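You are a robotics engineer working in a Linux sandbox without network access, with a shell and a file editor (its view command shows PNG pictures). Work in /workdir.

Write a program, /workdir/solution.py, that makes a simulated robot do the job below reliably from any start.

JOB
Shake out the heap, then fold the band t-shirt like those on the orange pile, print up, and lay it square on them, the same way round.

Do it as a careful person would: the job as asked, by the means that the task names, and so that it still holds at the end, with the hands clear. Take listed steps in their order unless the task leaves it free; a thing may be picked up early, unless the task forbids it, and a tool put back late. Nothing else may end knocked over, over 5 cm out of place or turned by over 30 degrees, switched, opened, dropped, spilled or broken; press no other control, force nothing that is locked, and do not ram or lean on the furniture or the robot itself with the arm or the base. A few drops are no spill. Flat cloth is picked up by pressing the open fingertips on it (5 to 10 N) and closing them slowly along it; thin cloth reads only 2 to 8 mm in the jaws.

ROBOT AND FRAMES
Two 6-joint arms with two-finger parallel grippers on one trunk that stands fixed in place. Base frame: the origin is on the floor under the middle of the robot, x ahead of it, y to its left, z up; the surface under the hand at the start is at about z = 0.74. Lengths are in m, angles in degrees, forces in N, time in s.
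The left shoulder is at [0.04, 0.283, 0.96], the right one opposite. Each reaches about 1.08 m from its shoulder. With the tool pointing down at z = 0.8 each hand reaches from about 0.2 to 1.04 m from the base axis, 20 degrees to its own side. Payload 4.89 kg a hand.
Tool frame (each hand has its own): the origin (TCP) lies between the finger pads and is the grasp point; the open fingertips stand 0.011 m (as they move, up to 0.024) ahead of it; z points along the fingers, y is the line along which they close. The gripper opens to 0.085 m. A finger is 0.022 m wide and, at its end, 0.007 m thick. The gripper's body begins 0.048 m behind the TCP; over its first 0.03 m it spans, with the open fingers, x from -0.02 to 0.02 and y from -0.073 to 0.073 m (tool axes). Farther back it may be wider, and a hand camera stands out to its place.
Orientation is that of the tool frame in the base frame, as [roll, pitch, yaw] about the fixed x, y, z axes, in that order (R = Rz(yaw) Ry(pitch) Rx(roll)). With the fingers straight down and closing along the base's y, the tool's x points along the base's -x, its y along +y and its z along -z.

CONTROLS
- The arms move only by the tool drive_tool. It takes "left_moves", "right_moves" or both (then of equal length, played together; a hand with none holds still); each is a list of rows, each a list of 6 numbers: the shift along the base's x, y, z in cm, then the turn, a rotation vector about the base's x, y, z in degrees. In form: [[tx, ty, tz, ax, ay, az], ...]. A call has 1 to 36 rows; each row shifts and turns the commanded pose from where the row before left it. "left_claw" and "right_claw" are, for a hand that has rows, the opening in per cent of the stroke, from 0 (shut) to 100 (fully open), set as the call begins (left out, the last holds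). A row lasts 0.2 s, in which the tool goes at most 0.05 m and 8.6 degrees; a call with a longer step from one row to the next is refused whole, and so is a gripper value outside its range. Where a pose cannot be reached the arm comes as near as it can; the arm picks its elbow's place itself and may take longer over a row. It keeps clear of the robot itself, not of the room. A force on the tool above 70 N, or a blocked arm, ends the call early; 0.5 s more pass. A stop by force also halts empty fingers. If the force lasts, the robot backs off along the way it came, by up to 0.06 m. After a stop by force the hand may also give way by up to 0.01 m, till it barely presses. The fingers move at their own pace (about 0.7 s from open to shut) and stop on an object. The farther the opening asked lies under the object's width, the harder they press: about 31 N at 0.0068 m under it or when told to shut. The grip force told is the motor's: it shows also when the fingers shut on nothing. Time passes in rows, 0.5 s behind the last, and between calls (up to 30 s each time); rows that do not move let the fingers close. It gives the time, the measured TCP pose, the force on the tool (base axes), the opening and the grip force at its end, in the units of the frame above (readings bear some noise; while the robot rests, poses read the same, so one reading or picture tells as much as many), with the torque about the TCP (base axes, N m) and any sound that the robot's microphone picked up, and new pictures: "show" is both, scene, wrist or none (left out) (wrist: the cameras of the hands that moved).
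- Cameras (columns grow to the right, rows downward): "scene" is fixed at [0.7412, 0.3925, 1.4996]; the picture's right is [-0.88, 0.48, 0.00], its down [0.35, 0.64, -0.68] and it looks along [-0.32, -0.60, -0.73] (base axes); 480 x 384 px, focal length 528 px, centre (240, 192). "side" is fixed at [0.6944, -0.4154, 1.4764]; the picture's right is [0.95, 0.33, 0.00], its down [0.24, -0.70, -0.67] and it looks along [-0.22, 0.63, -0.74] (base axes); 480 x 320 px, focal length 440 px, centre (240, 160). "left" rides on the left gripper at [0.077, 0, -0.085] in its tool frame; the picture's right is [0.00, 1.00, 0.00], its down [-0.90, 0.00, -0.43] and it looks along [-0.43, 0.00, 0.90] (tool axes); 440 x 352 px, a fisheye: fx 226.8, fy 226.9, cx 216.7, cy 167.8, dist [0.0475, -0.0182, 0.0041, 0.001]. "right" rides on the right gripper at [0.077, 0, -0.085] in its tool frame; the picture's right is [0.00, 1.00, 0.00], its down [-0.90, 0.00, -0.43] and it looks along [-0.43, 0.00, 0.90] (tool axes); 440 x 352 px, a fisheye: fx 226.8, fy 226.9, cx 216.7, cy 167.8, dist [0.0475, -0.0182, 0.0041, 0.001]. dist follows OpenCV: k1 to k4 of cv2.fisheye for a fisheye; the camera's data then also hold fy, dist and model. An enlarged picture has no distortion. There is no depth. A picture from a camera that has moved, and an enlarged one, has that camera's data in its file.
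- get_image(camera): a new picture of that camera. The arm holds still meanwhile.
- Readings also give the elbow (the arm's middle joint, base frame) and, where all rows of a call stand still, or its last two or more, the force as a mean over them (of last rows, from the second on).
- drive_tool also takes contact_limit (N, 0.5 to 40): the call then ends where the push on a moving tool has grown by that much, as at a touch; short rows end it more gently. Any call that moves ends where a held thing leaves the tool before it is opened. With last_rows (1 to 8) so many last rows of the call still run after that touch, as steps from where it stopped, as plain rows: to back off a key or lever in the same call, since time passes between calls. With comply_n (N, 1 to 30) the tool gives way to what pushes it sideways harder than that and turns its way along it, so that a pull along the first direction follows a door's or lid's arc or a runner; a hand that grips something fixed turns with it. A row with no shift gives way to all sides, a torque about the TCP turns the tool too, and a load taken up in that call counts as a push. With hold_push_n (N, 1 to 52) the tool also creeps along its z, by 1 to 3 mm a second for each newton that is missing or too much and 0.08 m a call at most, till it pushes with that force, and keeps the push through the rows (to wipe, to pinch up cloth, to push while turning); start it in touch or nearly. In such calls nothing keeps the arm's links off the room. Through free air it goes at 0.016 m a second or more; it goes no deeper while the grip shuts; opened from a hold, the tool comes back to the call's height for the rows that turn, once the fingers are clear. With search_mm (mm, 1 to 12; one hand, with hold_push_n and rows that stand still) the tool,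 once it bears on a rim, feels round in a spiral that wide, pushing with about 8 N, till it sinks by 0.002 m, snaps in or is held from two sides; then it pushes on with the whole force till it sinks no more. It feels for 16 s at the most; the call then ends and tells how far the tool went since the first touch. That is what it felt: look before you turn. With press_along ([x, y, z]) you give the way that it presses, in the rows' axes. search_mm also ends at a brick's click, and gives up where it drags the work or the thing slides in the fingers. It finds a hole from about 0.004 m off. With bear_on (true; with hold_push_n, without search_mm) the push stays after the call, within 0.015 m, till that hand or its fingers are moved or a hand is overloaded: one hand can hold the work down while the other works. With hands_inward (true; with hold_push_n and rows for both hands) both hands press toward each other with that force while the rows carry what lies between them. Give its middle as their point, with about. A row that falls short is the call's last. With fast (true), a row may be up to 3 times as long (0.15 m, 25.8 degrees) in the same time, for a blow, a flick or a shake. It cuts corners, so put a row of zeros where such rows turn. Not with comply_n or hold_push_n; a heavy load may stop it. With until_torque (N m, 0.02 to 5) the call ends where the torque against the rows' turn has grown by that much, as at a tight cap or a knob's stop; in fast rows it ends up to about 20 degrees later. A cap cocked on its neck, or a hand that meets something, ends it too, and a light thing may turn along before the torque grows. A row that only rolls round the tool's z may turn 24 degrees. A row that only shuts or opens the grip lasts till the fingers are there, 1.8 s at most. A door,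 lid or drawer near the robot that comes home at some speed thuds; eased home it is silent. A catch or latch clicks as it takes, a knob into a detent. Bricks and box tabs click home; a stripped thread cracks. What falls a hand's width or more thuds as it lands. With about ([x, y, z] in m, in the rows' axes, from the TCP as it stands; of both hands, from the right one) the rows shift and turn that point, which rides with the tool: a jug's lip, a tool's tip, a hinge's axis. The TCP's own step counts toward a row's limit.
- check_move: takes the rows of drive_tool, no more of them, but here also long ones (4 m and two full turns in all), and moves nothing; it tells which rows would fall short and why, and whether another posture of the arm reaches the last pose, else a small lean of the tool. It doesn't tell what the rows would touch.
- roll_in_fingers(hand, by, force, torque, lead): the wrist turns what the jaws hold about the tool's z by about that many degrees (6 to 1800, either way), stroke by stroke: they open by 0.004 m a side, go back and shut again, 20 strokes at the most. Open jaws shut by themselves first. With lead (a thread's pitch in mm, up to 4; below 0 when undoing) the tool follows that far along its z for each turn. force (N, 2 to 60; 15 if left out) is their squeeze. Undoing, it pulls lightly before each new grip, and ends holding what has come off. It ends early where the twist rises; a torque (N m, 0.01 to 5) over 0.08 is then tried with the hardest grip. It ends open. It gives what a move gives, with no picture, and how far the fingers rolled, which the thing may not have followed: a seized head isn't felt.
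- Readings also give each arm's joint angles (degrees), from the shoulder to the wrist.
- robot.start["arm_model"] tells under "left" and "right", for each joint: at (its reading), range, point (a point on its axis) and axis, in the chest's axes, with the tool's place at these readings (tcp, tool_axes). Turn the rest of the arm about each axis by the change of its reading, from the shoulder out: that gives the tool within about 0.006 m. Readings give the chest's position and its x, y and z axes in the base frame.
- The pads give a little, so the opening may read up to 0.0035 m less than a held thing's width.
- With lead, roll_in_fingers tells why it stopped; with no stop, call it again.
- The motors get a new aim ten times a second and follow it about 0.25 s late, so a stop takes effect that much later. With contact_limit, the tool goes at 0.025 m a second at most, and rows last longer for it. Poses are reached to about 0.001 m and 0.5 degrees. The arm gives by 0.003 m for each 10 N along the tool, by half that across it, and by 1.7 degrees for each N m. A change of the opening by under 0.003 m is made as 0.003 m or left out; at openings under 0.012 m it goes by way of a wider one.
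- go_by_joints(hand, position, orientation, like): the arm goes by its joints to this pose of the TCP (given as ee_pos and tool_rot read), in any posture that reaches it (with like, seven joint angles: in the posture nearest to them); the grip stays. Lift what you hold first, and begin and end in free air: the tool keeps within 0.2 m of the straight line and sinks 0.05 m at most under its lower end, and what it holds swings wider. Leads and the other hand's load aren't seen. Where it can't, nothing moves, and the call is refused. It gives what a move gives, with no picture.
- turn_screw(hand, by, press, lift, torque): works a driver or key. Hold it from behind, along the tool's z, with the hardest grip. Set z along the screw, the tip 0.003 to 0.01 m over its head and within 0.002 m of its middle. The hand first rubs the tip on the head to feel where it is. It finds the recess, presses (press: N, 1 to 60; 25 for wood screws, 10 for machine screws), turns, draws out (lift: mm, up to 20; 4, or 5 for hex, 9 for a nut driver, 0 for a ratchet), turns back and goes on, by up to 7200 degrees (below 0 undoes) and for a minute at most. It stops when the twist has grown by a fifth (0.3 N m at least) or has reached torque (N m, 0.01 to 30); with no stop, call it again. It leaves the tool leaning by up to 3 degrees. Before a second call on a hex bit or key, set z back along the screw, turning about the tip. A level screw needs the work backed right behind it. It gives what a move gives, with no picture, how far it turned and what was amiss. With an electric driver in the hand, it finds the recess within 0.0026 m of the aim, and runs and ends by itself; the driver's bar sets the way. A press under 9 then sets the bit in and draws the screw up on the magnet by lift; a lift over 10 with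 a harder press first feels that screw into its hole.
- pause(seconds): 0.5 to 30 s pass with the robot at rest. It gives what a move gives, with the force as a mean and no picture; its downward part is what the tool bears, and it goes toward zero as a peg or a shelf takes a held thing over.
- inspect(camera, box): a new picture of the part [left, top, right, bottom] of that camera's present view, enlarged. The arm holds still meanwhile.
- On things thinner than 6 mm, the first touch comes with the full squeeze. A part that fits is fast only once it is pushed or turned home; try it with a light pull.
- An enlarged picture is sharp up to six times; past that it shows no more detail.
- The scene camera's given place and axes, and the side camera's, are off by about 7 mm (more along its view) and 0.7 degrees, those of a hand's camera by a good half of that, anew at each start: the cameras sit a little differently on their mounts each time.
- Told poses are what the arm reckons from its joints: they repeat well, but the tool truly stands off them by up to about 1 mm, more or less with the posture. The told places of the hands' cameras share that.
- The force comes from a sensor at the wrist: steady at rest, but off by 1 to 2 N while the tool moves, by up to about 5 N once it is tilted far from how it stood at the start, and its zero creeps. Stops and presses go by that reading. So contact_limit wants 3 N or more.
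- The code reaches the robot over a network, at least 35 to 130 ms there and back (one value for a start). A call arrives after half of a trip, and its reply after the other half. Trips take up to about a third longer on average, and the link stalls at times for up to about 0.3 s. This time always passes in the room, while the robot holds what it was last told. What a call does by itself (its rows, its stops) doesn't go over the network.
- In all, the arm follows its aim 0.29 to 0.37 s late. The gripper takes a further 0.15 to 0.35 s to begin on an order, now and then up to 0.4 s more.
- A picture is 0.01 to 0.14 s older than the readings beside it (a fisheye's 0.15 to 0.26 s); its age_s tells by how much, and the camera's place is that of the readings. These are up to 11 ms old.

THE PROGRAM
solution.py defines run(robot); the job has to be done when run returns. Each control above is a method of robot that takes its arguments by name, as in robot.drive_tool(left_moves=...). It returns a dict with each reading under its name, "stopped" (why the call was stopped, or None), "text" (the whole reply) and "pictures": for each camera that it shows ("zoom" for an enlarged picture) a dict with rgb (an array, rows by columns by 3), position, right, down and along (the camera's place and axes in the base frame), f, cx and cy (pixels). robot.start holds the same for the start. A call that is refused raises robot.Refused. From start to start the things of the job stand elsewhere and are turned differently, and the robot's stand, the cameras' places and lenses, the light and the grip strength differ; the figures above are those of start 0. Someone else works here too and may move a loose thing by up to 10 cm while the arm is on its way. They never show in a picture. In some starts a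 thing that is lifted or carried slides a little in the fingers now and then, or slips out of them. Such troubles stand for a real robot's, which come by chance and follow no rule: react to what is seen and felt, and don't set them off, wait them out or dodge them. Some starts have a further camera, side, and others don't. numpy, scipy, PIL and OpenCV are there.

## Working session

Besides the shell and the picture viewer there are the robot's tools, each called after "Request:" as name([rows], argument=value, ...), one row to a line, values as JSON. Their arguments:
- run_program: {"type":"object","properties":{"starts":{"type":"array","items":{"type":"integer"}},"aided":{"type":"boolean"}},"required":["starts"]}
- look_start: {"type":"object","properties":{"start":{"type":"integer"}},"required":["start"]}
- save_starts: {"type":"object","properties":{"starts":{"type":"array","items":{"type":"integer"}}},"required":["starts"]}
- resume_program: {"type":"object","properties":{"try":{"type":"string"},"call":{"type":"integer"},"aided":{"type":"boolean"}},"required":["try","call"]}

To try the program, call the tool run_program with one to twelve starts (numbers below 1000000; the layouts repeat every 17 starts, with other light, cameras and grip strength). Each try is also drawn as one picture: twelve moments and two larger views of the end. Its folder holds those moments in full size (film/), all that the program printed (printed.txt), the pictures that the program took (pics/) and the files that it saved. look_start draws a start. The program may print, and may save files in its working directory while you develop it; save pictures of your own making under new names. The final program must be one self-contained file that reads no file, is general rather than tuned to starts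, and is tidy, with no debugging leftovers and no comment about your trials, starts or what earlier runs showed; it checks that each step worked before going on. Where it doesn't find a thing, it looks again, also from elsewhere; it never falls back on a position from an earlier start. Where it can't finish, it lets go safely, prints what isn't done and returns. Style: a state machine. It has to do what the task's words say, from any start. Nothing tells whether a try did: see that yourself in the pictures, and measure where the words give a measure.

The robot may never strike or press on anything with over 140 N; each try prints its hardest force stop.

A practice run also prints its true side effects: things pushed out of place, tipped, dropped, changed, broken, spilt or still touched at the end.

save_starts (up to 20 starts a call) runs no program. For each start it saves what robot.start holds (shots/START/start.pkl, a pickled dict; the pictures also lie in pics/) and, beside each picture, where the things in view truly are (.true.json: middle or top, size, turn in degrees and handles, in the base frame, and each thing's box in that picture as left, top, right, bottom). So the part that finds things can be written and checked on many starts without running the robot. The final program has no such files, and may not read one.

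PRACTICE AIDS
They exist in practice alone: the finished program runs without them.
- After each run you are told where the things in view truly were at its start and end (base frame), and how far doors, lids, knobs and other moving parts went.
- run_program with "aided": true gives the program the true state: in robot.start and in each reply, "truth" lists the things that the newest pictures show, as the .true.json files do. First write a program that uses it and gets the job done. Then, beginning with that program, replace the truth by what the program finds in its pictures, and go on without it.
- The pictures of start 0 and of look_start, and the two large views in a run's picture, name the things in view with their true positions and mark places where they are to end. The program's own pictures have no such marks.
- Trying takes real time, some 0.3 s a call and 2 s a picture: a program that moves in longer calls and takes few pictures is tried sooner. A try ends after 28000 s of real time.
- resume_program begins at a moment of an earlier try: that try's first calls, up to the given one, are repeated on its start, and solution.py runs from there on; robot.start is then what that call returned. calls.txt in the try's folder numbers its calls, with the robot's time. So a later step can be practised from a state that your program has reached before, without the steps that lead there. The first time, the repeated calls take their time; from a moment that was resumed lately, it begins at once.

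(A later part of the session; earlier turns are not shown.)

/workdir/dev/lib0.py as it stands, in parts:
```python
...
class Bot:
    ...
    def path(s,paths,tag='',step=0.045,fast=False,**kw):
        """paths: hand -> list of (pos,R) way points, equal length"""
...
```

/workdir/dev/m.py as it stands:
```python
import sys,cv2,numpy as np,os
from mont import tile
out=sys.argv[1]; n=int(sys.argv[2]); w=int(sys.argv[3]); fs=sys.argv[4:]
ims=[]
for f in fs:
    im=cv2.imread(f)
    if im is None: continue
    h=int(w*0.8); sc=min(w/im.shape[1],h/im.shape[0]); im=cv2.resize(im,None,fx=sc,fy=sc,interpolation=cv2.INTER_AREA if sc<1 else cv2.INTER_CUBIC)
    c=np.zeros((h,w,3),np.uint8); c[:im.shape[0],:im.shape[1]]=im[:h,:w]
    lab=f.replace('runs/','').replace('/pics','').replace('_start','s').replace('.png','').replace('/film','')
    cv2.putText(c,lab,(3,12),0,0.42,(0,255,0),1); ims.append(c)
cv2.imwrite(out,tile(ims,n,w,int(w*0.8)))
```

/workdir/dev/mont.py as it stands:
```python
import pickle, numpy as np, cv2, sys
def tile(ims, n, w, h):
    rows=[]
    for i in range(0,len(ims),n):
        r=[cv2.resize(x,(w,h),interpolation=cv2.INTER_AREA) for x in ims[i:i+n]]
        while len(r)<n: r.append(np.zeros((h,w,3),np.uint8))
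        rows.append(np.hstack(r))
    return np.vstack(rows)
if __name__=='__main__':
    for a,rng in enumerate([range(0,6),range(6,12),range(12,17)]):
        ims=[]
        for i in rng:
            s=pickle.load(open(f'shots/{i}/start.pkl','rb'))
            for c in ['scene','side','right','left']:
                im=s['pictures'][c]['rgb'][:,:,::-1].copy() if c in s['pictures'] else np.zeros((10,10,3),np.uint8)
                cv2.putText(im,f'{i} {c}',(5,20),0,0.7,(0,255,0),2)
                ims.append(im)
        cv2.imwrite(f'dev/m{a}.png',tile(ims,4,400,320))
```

```bash
cd /workdir; ls runs/004_start0/pics/*.png | xargs -n1 basename | tr '\n' ' '; python3 dev/m.py dev/v.png 4 450 $(for k in 0 4 13 9 15 7 2 5 8 10 12 14; do ls runs/004_start$k/pics/*zoom.png | tail -1; done); head -32 runs/004_start0/printed.txt | cut -c1-200
```

```text
000_left.png 000_right.png 000_scene.png 000_side.png 001_left.png 001_right.png 002_left.png 002_right.png 005_left.png 007_left.png 008_left.png 008_right.png 010_zoom.png 011_right.png 013_right.png 014_left.png 014_right.png 016_left.png 016_right.png 017_left.png 017_right.png 019_left.png 019_right.png 023_left.png 024_left.png 027_left.png 029_left.png 029_right.png 030_left.png 030_right.png 031_left.png 031_right.png 034_left.png 034_right.png 037_left.png 037_right.png 037_scene.png 038_zoom.png 039_zoom.png wall 1798122685.0535355 var 0 mode 0
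[1] survey n3 clk 1.9 (+1.9) real 5 | l [0.5999, 0.4, 1.2998] e0 F[-0.9, 0.2, -0.6] op 0.0853 ff 0.1 | r [0.6004, -0.0999, 1.3] e0 F[-0.3, -0.5, 0.1] op 0.0853 ff 0.0
      T [[0.708, 0.045, 0.744], [0.725, -0.061, 0.742], [0.587, 0.043, 0.752], [0.773, 0.013, 0.741]] neck [0.665, -0.156, 0.744] open 0.12 top 0.884
[2] over n6 clk 4.1 (+2.2) real 6 | l [0.5986, 0.0334, 0.8329] e1 F[-0.8, -0.4, 0.1] op 0.0473 ff 0.1 | r [0.4996, -0.55, 1.1503] e1 F[-0.1, 0.2, -0.2] op 0.0853 ff 0.0
      T [[0.708, 0.045, 0.744], [0.725, -0.061, 0.742], [0.587, 0.043, 0.752], [0.773, 0.013, 0.741]] neck [0.665, -0.156, 0.744] open 0.12 top 0.884
[3] down n4 clk 5.6 (+1.5) real 20 | l [0.5993, 0.0342, 0.7651] e2 F[-0.9, 0.0, 5.2] op 0.0477 ff 0.5
[4] close0 n1 clk 11.3 (+5.7) real 127 | l [0.5994, 0.0336, 0.7676] e4 F[-0.9, -1.4, 9.7] op 0.0057 ff 6.4
      T [[0.708, 0.045, 0.744], [0.725, -0.061, 0.742], [0.589, 0.046, 0.747], [0.773, 0.013, 0.741]] neck [0.665, -0.156, 0.744] open 0.11 top 0.885
[5] lift n11 clk 14.2 (+2.9) real 85 | l [0.57, -0.0801, 1.5698] e0 F[0.6, 0.6, -0.6] op 0.0048 ff 3.1
      T [[0.599, -0.098, 0.788], [0.541, -0.184, 1.023], [0.576, -0.085, 1.545], [0.545, -0.222, 0.874]] neck [0.539, -0.04, 1.189] open 0.07 top 1.575
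[6] tail n10 clk 17.2 (+3.0) real 56 | l [0.5701, 0.4401, 1.1002] e0 F[-0.6, -0.8, -0.4] op 0.0048 ff 3.4 | r [0.57, -0.1297, 1.1196] e1 F[-0.7, -0.7, 0.1] op 0.0853 ff 0.1
      T [[0.716, -0.07, 0.742], [0.532, 0.082, 0.746], [0.571, 0.455, 1.08], [0.509, -0.061, 0.741]] neck [0.6, 0.292, 0.746] open 0.24 top 1.094
[7] zoom right
[8] over n3 clk 18.6 (+1.4) real 21 | r [0.7039, -0.0521, 0.833] e1 F[0.2, -0.1, -0.2] op 0.0473 ff 0.1
      T [[0.716, -0.07, 0.742], [0.532, 0.082, 0.746], [0.571, 0.455, 1.079], [0.509, -0.061, 0.741]] neck [0.6, 0.293, 0.746] open 0.24 top 1.094
[9] down n4 clk 20.1 (+1.5) real 22 | r [0.7052, -0.0511, 0.7656] e3 F[-0.1, -0.2, 4.8] op 0.0477 ff 0.0
[10] close0 n1 clk 22.0 (+1.9) real 33 | r [0.7054, -0.051, 0.7677] e5 F[-0.4, -0.8, 8.9] op 0.0021 ff 31.1
      T [[0.722, -0.071, 0.741], [0.532, 0.083, 0.746], [0.571, 0.455, 1.079], [0.509, -0.06, 0.741]] neck [0.599, 0.294, 0.745] open 0.24 top 1.094
[11] diag n9 clk 24.6 (+2.6) real 47 | l [0.5406, 0.4146, 1.2992] e1 F[-0.2, -0.7, -1.1] op 0.0048 ff 3.7 | r [0.5402, -0.2738, 1.299] e2 F[0.0, 0.3, -1.2] op 0.0021 ff 31.2
      T [[0.53, -0.285, 1.273], [0.554, -0.028, 0.921], [0.541, 0.429, 1.278], [0.547, -0.046, 0.763]] neck [0.55, 0.297, 0.917] open 0.16 top 1.293
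[12] stretch n2 clk 28.2 (+3.6) real 47 | l [0.5403, 0.4696, 1.2994] e1 F[-0.2, -2.1, 0.1] op 0.0032 ff 30.8 | r [0.54, -0.3289, 1.2993] e1 F[-0.2, 2.1, -1.0] op 0.0021 ff 31.0
      T [[0.532, -0.337, 1.274], [0.546, -0.01, 0.984], [0.541, 0.483, 1.274], [0.545, -0.053, 0.804]] neck [0.547, 0.291, 0.94] open 0.13 top 1.297
span 0.8
[13] shake n6 clk 30.1 (+1.9) real 36 | l [0.5406, 0.4643, 1.3] e1 F[-0.7, -1.6, -0.3] op 0.0032 ff 31.0 | r [0.54, -0.3244, 1.299] e1 F[-0.7, 1.1, -0.7] op 0.0021 ff 30.7
      T [[0.533, -0.333, 1.274], [0.554, -0.01, 0.969], [0.541, 0.478, 1.275], [0.486, -0.056, 0.807]] neck [0.523, 0.291, 0.937] open 0.16 top 1.297
[14] lay diag n12 clk 33.4 (+3.3) real 56 | l [0.7404, 0.4352, 0.9498] e0 F[-0.5, -0.6, 0.3] op 0.0032 ff 30.7 | r [0.87, -0.265, 0.7992] e1 F[-0.4, -0.8, -0.3] op 0.0021 ff 30.9
      T [[0.862, -0.278, 0.775], [0.673, 0.004, 0.744], [0.741, 0.449, 0.925], [0.556, -0.053, 0.741]] neck [0.599, 0.297, 0.742] open 0.42 top 0.945
[15] put n4 clk 34.9 (+1.5) real 52 | l [0.8006, 0.3747, 0.8298] e1 F[-0.3, -0.1, 0.3] op 0.0032 ff 30.7
[16] open n1 clk 36.6 (+1.7) real 50 | l [0.8005, 0.3748, 0.8296] e1 F[0.1, -0.3, 0.4] op 0.0508 ff 0.2
[17] look n7 clk 38.8 (+2.2) real 68 | l [0.5604, 0.0706, 1.1505] e1 F[-1.0, -0.1, 0.1] op 0.0508 ff 0.0
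      T [[0.862, -0.278, 0.775], [0.673, 0.004, 0.744], [0.848, 0.327, 0.743], [0.556, -0.053, 0.741]] neck [0.599, 0.297, 0.742] open 0.44 top 0.784
[18] over n4 clk 40.3 (+1.5) real 46 | l [0.5728, -0.0385, 0.8336] e0 F[-0.5, -0.2, 0.2] op 0.0468 ff 0.1
```

View /workdir/dev/v.png

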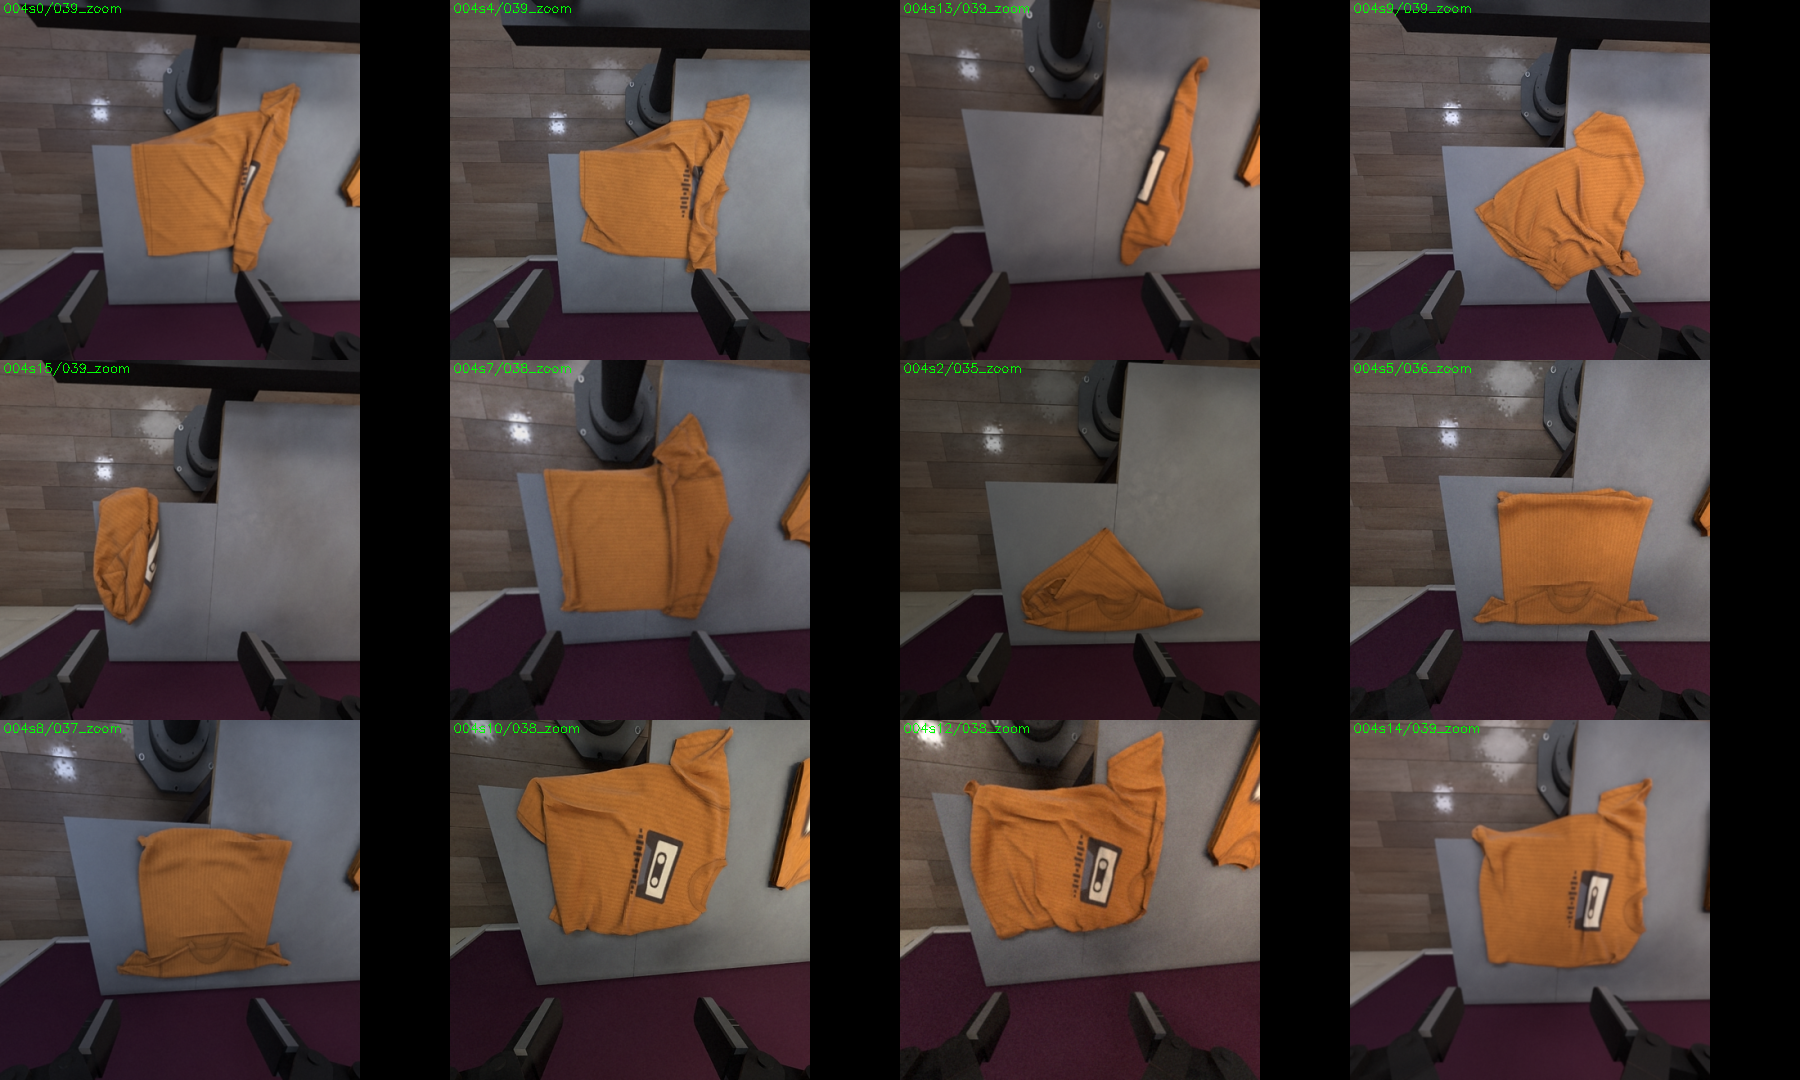

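```bash
cd /workdir; cat > dev/sel.py <<'E'
import sys,glob,os
# usage: sel.py run kind index starts...
run,kind,idx=sys.argv[1:4]
for k in sys.argv[4:]:
    fs=sorted(glob.glob(f'runs/{run}_start{k}/pics/*_{kind}.png'))
    for i in idx.split(','):
        try: print(fs[int(i)])
        except IndexError: pass
E
python3 dev/m.py dev/v.png 6 330 $(python3 dev/sel.py 004 zoom 0 0 4 13 9 15 7 2 5 8 10 12 14) $(python3 dev/sel.py 004 left -8 0 4 13 9 15 7 10 12 14)  $(python3 dev/sel.py 004 right -8 2 5 8); for k in 0 4 13 9 15 7 2 5 8 10 12 14; do echo "$k: $(grep -E 'close' runs/004_start$k/printed.txt | sed -E 's/.*(close.) n.*\(\+([0-9.]+)\).*F\[.*, (.*)\] op (.*) ff (.*)/\1 \2s F\3 op\4 ff\5/' | tr '\n' '|') $(grep span runs/004_start$k/printed.txt | cut -c1-10| tr '\n' ' ')"; done
```

```text
0: close0 5.7s F9.7 op0.0057 ff6.4|close0 1.9s F8.9 op0.0021 ff31.1|close0 5.7s F11.5 op0.0061 ff14.4| span 0.8 span 0.487 
4: close1 3.5s F8.4 op0.0037 ff16.2|close1 2.5s F10.6 op0.0041 ff23.3|close1 3.7s F7.9 op0.0056 ff15.8| span 0.795 span 0.492 
13: close2 2.9s F10.5 op0.0028 ff40.8|close2 1.9s F10.5 op0.0 ff33.0|close2 2.6s F13.0 op0.0048 ff40.2| span 0.8 span 0.58 
9: close0 5.7s F10.3 op0.0044 ff6.5|close0 2.1s F12.2 op0.0088 ff15.1|close0 2.6s F6.8 op0.0053 ff20.7| span 0.783 span 0.480 
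15: close1 6.8s F10.0 op0.0053 ff5.1|close1 4.4s F14.9 op0.0077 ff15.4|close1 2.6s F-0.5 op0.0 ff15.8| span 0.8 span 0.58 
7: close2 1.8s F9.2 op0.0032 ff32.9|close2 3.5s F10.6 op0.0036 ff33.5|close2 5.8s F4.3 op0.0044 ff11.0| span 0.8 span 0.504 
2: close0 2.3s F10.5 op0.0032 ff25.5|close0 2.9s F16.5 op0.0044 ff25.8|close0 1.6s F9.6 op0.0036 ff25.5| span 0.695 span 0.710 
5: close1 4.0s F8.0 op0.0032 ff25.2|close1 2.6s F10.7 op0.0044 ff24.5|close1 3.8s F12.0 op0.004 ff25.1| span 0.785 span 0.700 
8: close2 5.9s F11.3 op0.0056 ff3.7|close2 3.2s F15.9 op0.0232 ff11.0|close2 3.3s F7.0 op0.0036 ff19.7| span 0.8 span 0.725 
10: close0 5.8s F11.8 op0.004 ff9.7|close0 1.8s F11.5 op0.0032 ff33.9|close0 3.8s F9.8 op0.0044 ff34.1| span 0.723 span 0.473 
12: close1 3.2s F11.7 op0.003 ff20.4|close1 2.6s F10.0 op0.0023 ff21.1|close1 3.8s F7.1 op0.0042 ff21.3| span 0.743 span 0.522 
14: close2 2.3s F7.0 op0.0027 ff39.9|close2 5.9s F10.0 op0.0059 ff19.7|close2 2.4s F8.8 op0.0035 ff40.0| span 0.760 span 0.467 
```

View /workdir/dev/v.png

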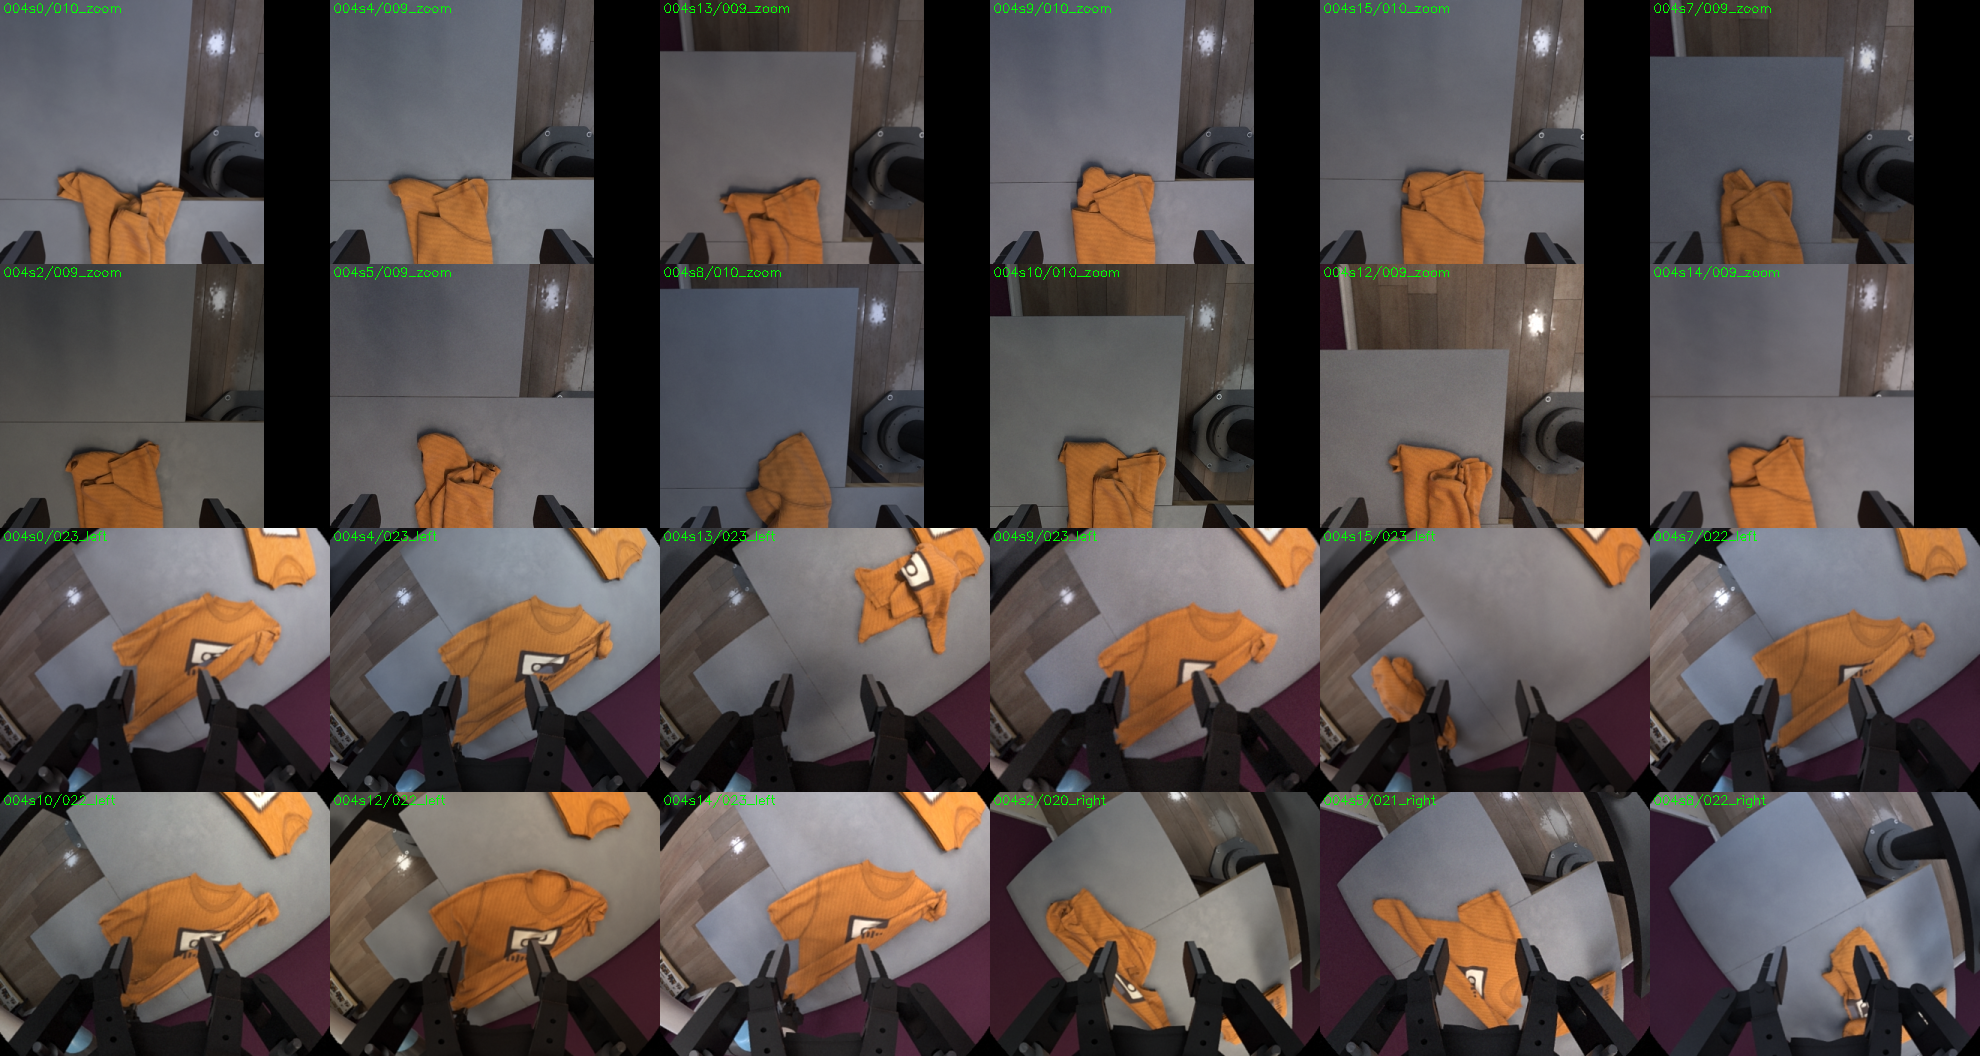

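```bash
cd /workdir; cat > dev/geo.py <<'E'
import json,cv2,numpy as np
def load(f):
    c=json.load(open(f.replace('.png','.json')))
    c={k:(np.array(v) if isinstance(v,list) else v) for k,v in c.items()}; c['rgb']=cv2.imread(f)[:,:,::-1].copy(); return c
def project(c,P):
    d=P-c['position']; x=d@c['right']; y=d@c['down']; z=d@c['along']
    if c.get('model')=='fisheye':
        r=np.hypot(x,y)+1e-9; t=np.arctan2(r,z); k=c['dist']
        td=t*(1+k[0]*t**2+k[1]*t**4+k[2]*t**6+k[3]*t**8)
        return c['cx']+c['f']*td*x/r, c['cy']+c['fy']*td*y/r, t<1.3
    return c['cx']+c['f']*x/z, c['cy']+c['f']*y/z, z>0
def ortho(c,cx,cy,half,res,z=0.745,grid=0.1):
    X,Y=np.meshgrid(np.arange(cx+half,cx-half,-res),np.arange(cy+half,cy-half,-res),indexing='ij')
    u,v,ok=project(c,np.dstack([X,Y,np.full_like(X,z)]))
    im=cv2.remap(c['rgb'],u.astype('f'),v.astype('f'),cv2.INTER_CUBIC); im[~ok]=0
    im=im[:,:,::-1].copy()
    if grid:
        for g in np.arange(-1.5,1.5,grid):
            for h in np.arange(-1.5,1.5,grid):
                cv2.circle(im,(int((cy+half-h)/res),int((cx+half-g)/res)),1,(0,255,0),-1)
            cv2.putText(im,f'{g:.1f}',(0,int((cx+half-g)/res)),0,0.35,(0,255,0)); cv2.putText(im,f'{g:.1f}',(int((cy+half-g)/res)-10,10),0,0.35,(0,255,0))
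    return im
E
python3 - <<'E'
import sys; sys.path.insert(0,'dev')
from geo import *
a=[ortho(load('runs/004_start7/pics/037_zoom.png'),0.65,0.05,0.45,0.0015),ortho(load('runs/004_start14/pics/023_left.png'),0.75,-0.05,0.45,0.0015),ortho(load('runs/004_start8/pics/037_zoom.png'),0.75,0.05,0.45,0.0015)]
b=[ortho(load('runs/003_start2/pics/003_zoom.png'),0.47,0.53,0.225,0.00075,0.779,0.05),ortho(load('runs/004_start7/pics/022_left.png'),0.75,0.2,0.45,0.0015),ortho(load('runs/004_start14/pics/038_zoom.png'),0.65,-0.15,0.45,0.0015)]
cv2.imwrite('dev/v.png',np.vstack([np.hstack([x[:600,:600] for x in a]),np.hstack([x[:600,:600] for x in b])]))
E
grep -A1 -E "tail|diag|close" runs/004_start15/printed.txt | cut -c1-210 | head -24
```

```text
[4] close1 n6 clk 11.9 (+6.8) real 161 | l [0.5602, -0.0568, 0.7678] e5 F[0.4, -1.4, 10.0] op 0.0053 ff 5.1
      T [[0.648, 0.007, 0.744], [0.715, -0.078, 0.742], [0.545, -0.048, 0.748], [0.721, 0.011, 0.741]] neck [0.709, -0.19, 0.744] open 0.12 top 0.885
--
[6] tail n10 clk 18.9 (+3.7) real 67 | l [0.5812, 0.4398, 1.1] e1 F[-0.2, 0.0, -0.8] op 0.0036 ff 2.1 | r [0.5793, -0.1313, 1.1194] e2 F[0.0, -0.7, 0.0] op 0.0852 ff 0.0
      T [[0.662, -0.053, 0.741], [0.56, 0.061, 0.746], [0.583, 0.457, 1.077], [0.51, -0.082, 0.741]] neck [0.605, 0.264, 0.752] open 0.25 top 1.093
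--
[10] close1 n6 clk 27.2 (+4.4) real 89 | r [0.6584, -0.0313, 0.7697] e7 F[1.2, -0.3, 14.9] op 0.0077 ff 15.4
      T [[0.673, -0.048, 0.741], [0.563, 0.06, 0.746], [0.583, 0.456, 1.077], [0.522, -0.086, 0.741]] neck [0.603, 0.265, 0.752] open 0.24 top 1.093
[11] diag n9 clk 29.9 (+2.7) real 69 STOP stopped in row 9 (left hand): the held thing left the tool; the commanded pose is now the measured one | l [0.551, 0.375, 1.3003] e1 F[-0.7, 0.6, -0.3] op 0.0 ff 16.9 |
      T [[0.571, -0.405, 1.159], [0.563, -0.528, 0.966], [0.518, -0.266, 0.743], [0.495, -0.372, 1.125]] neck [0.529, -0.441, 0.96] open 0.11 top 1.293 stopped in row 9 (left hand): the held thing left the tool
--
[14] lay diag n12 clk 39.1 (+3.1) real 120 | l [0.7493, 0.3954, 0.95] e1 F[0.3, 0.3, 0.8] op 0.0 ff 16.7 | r [0.8798, -0.3047, 0.8006] e1 F[-0.4, -0.3, 0.2] op 0.0056 ff 20.8
      T [[0.802, -0.362, 0.742], [0.55, -0.371, 0.764], [0.626, -0.288, 0.741], [0.717, -0.335, 0.781]] neck [0.566, -0.309, 0.773] open 0.22 top 0.804
--
[20] close1 n6 clk 50.1 (+2.6) real 79 | l [0.6999, -0.3127, 0.8209] e55 F[-0.4, 0.4, -0.5] op 0.0 ff 15.8
      T [[0.802, -0.362, 0.742], [0.55, -0.371, 0.764], [0.626, -0.288, 0.741], [0.718, -0.335, 0.781]] neck [0.566, -0.309, 0.773] open 0.22 top 0.804
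```

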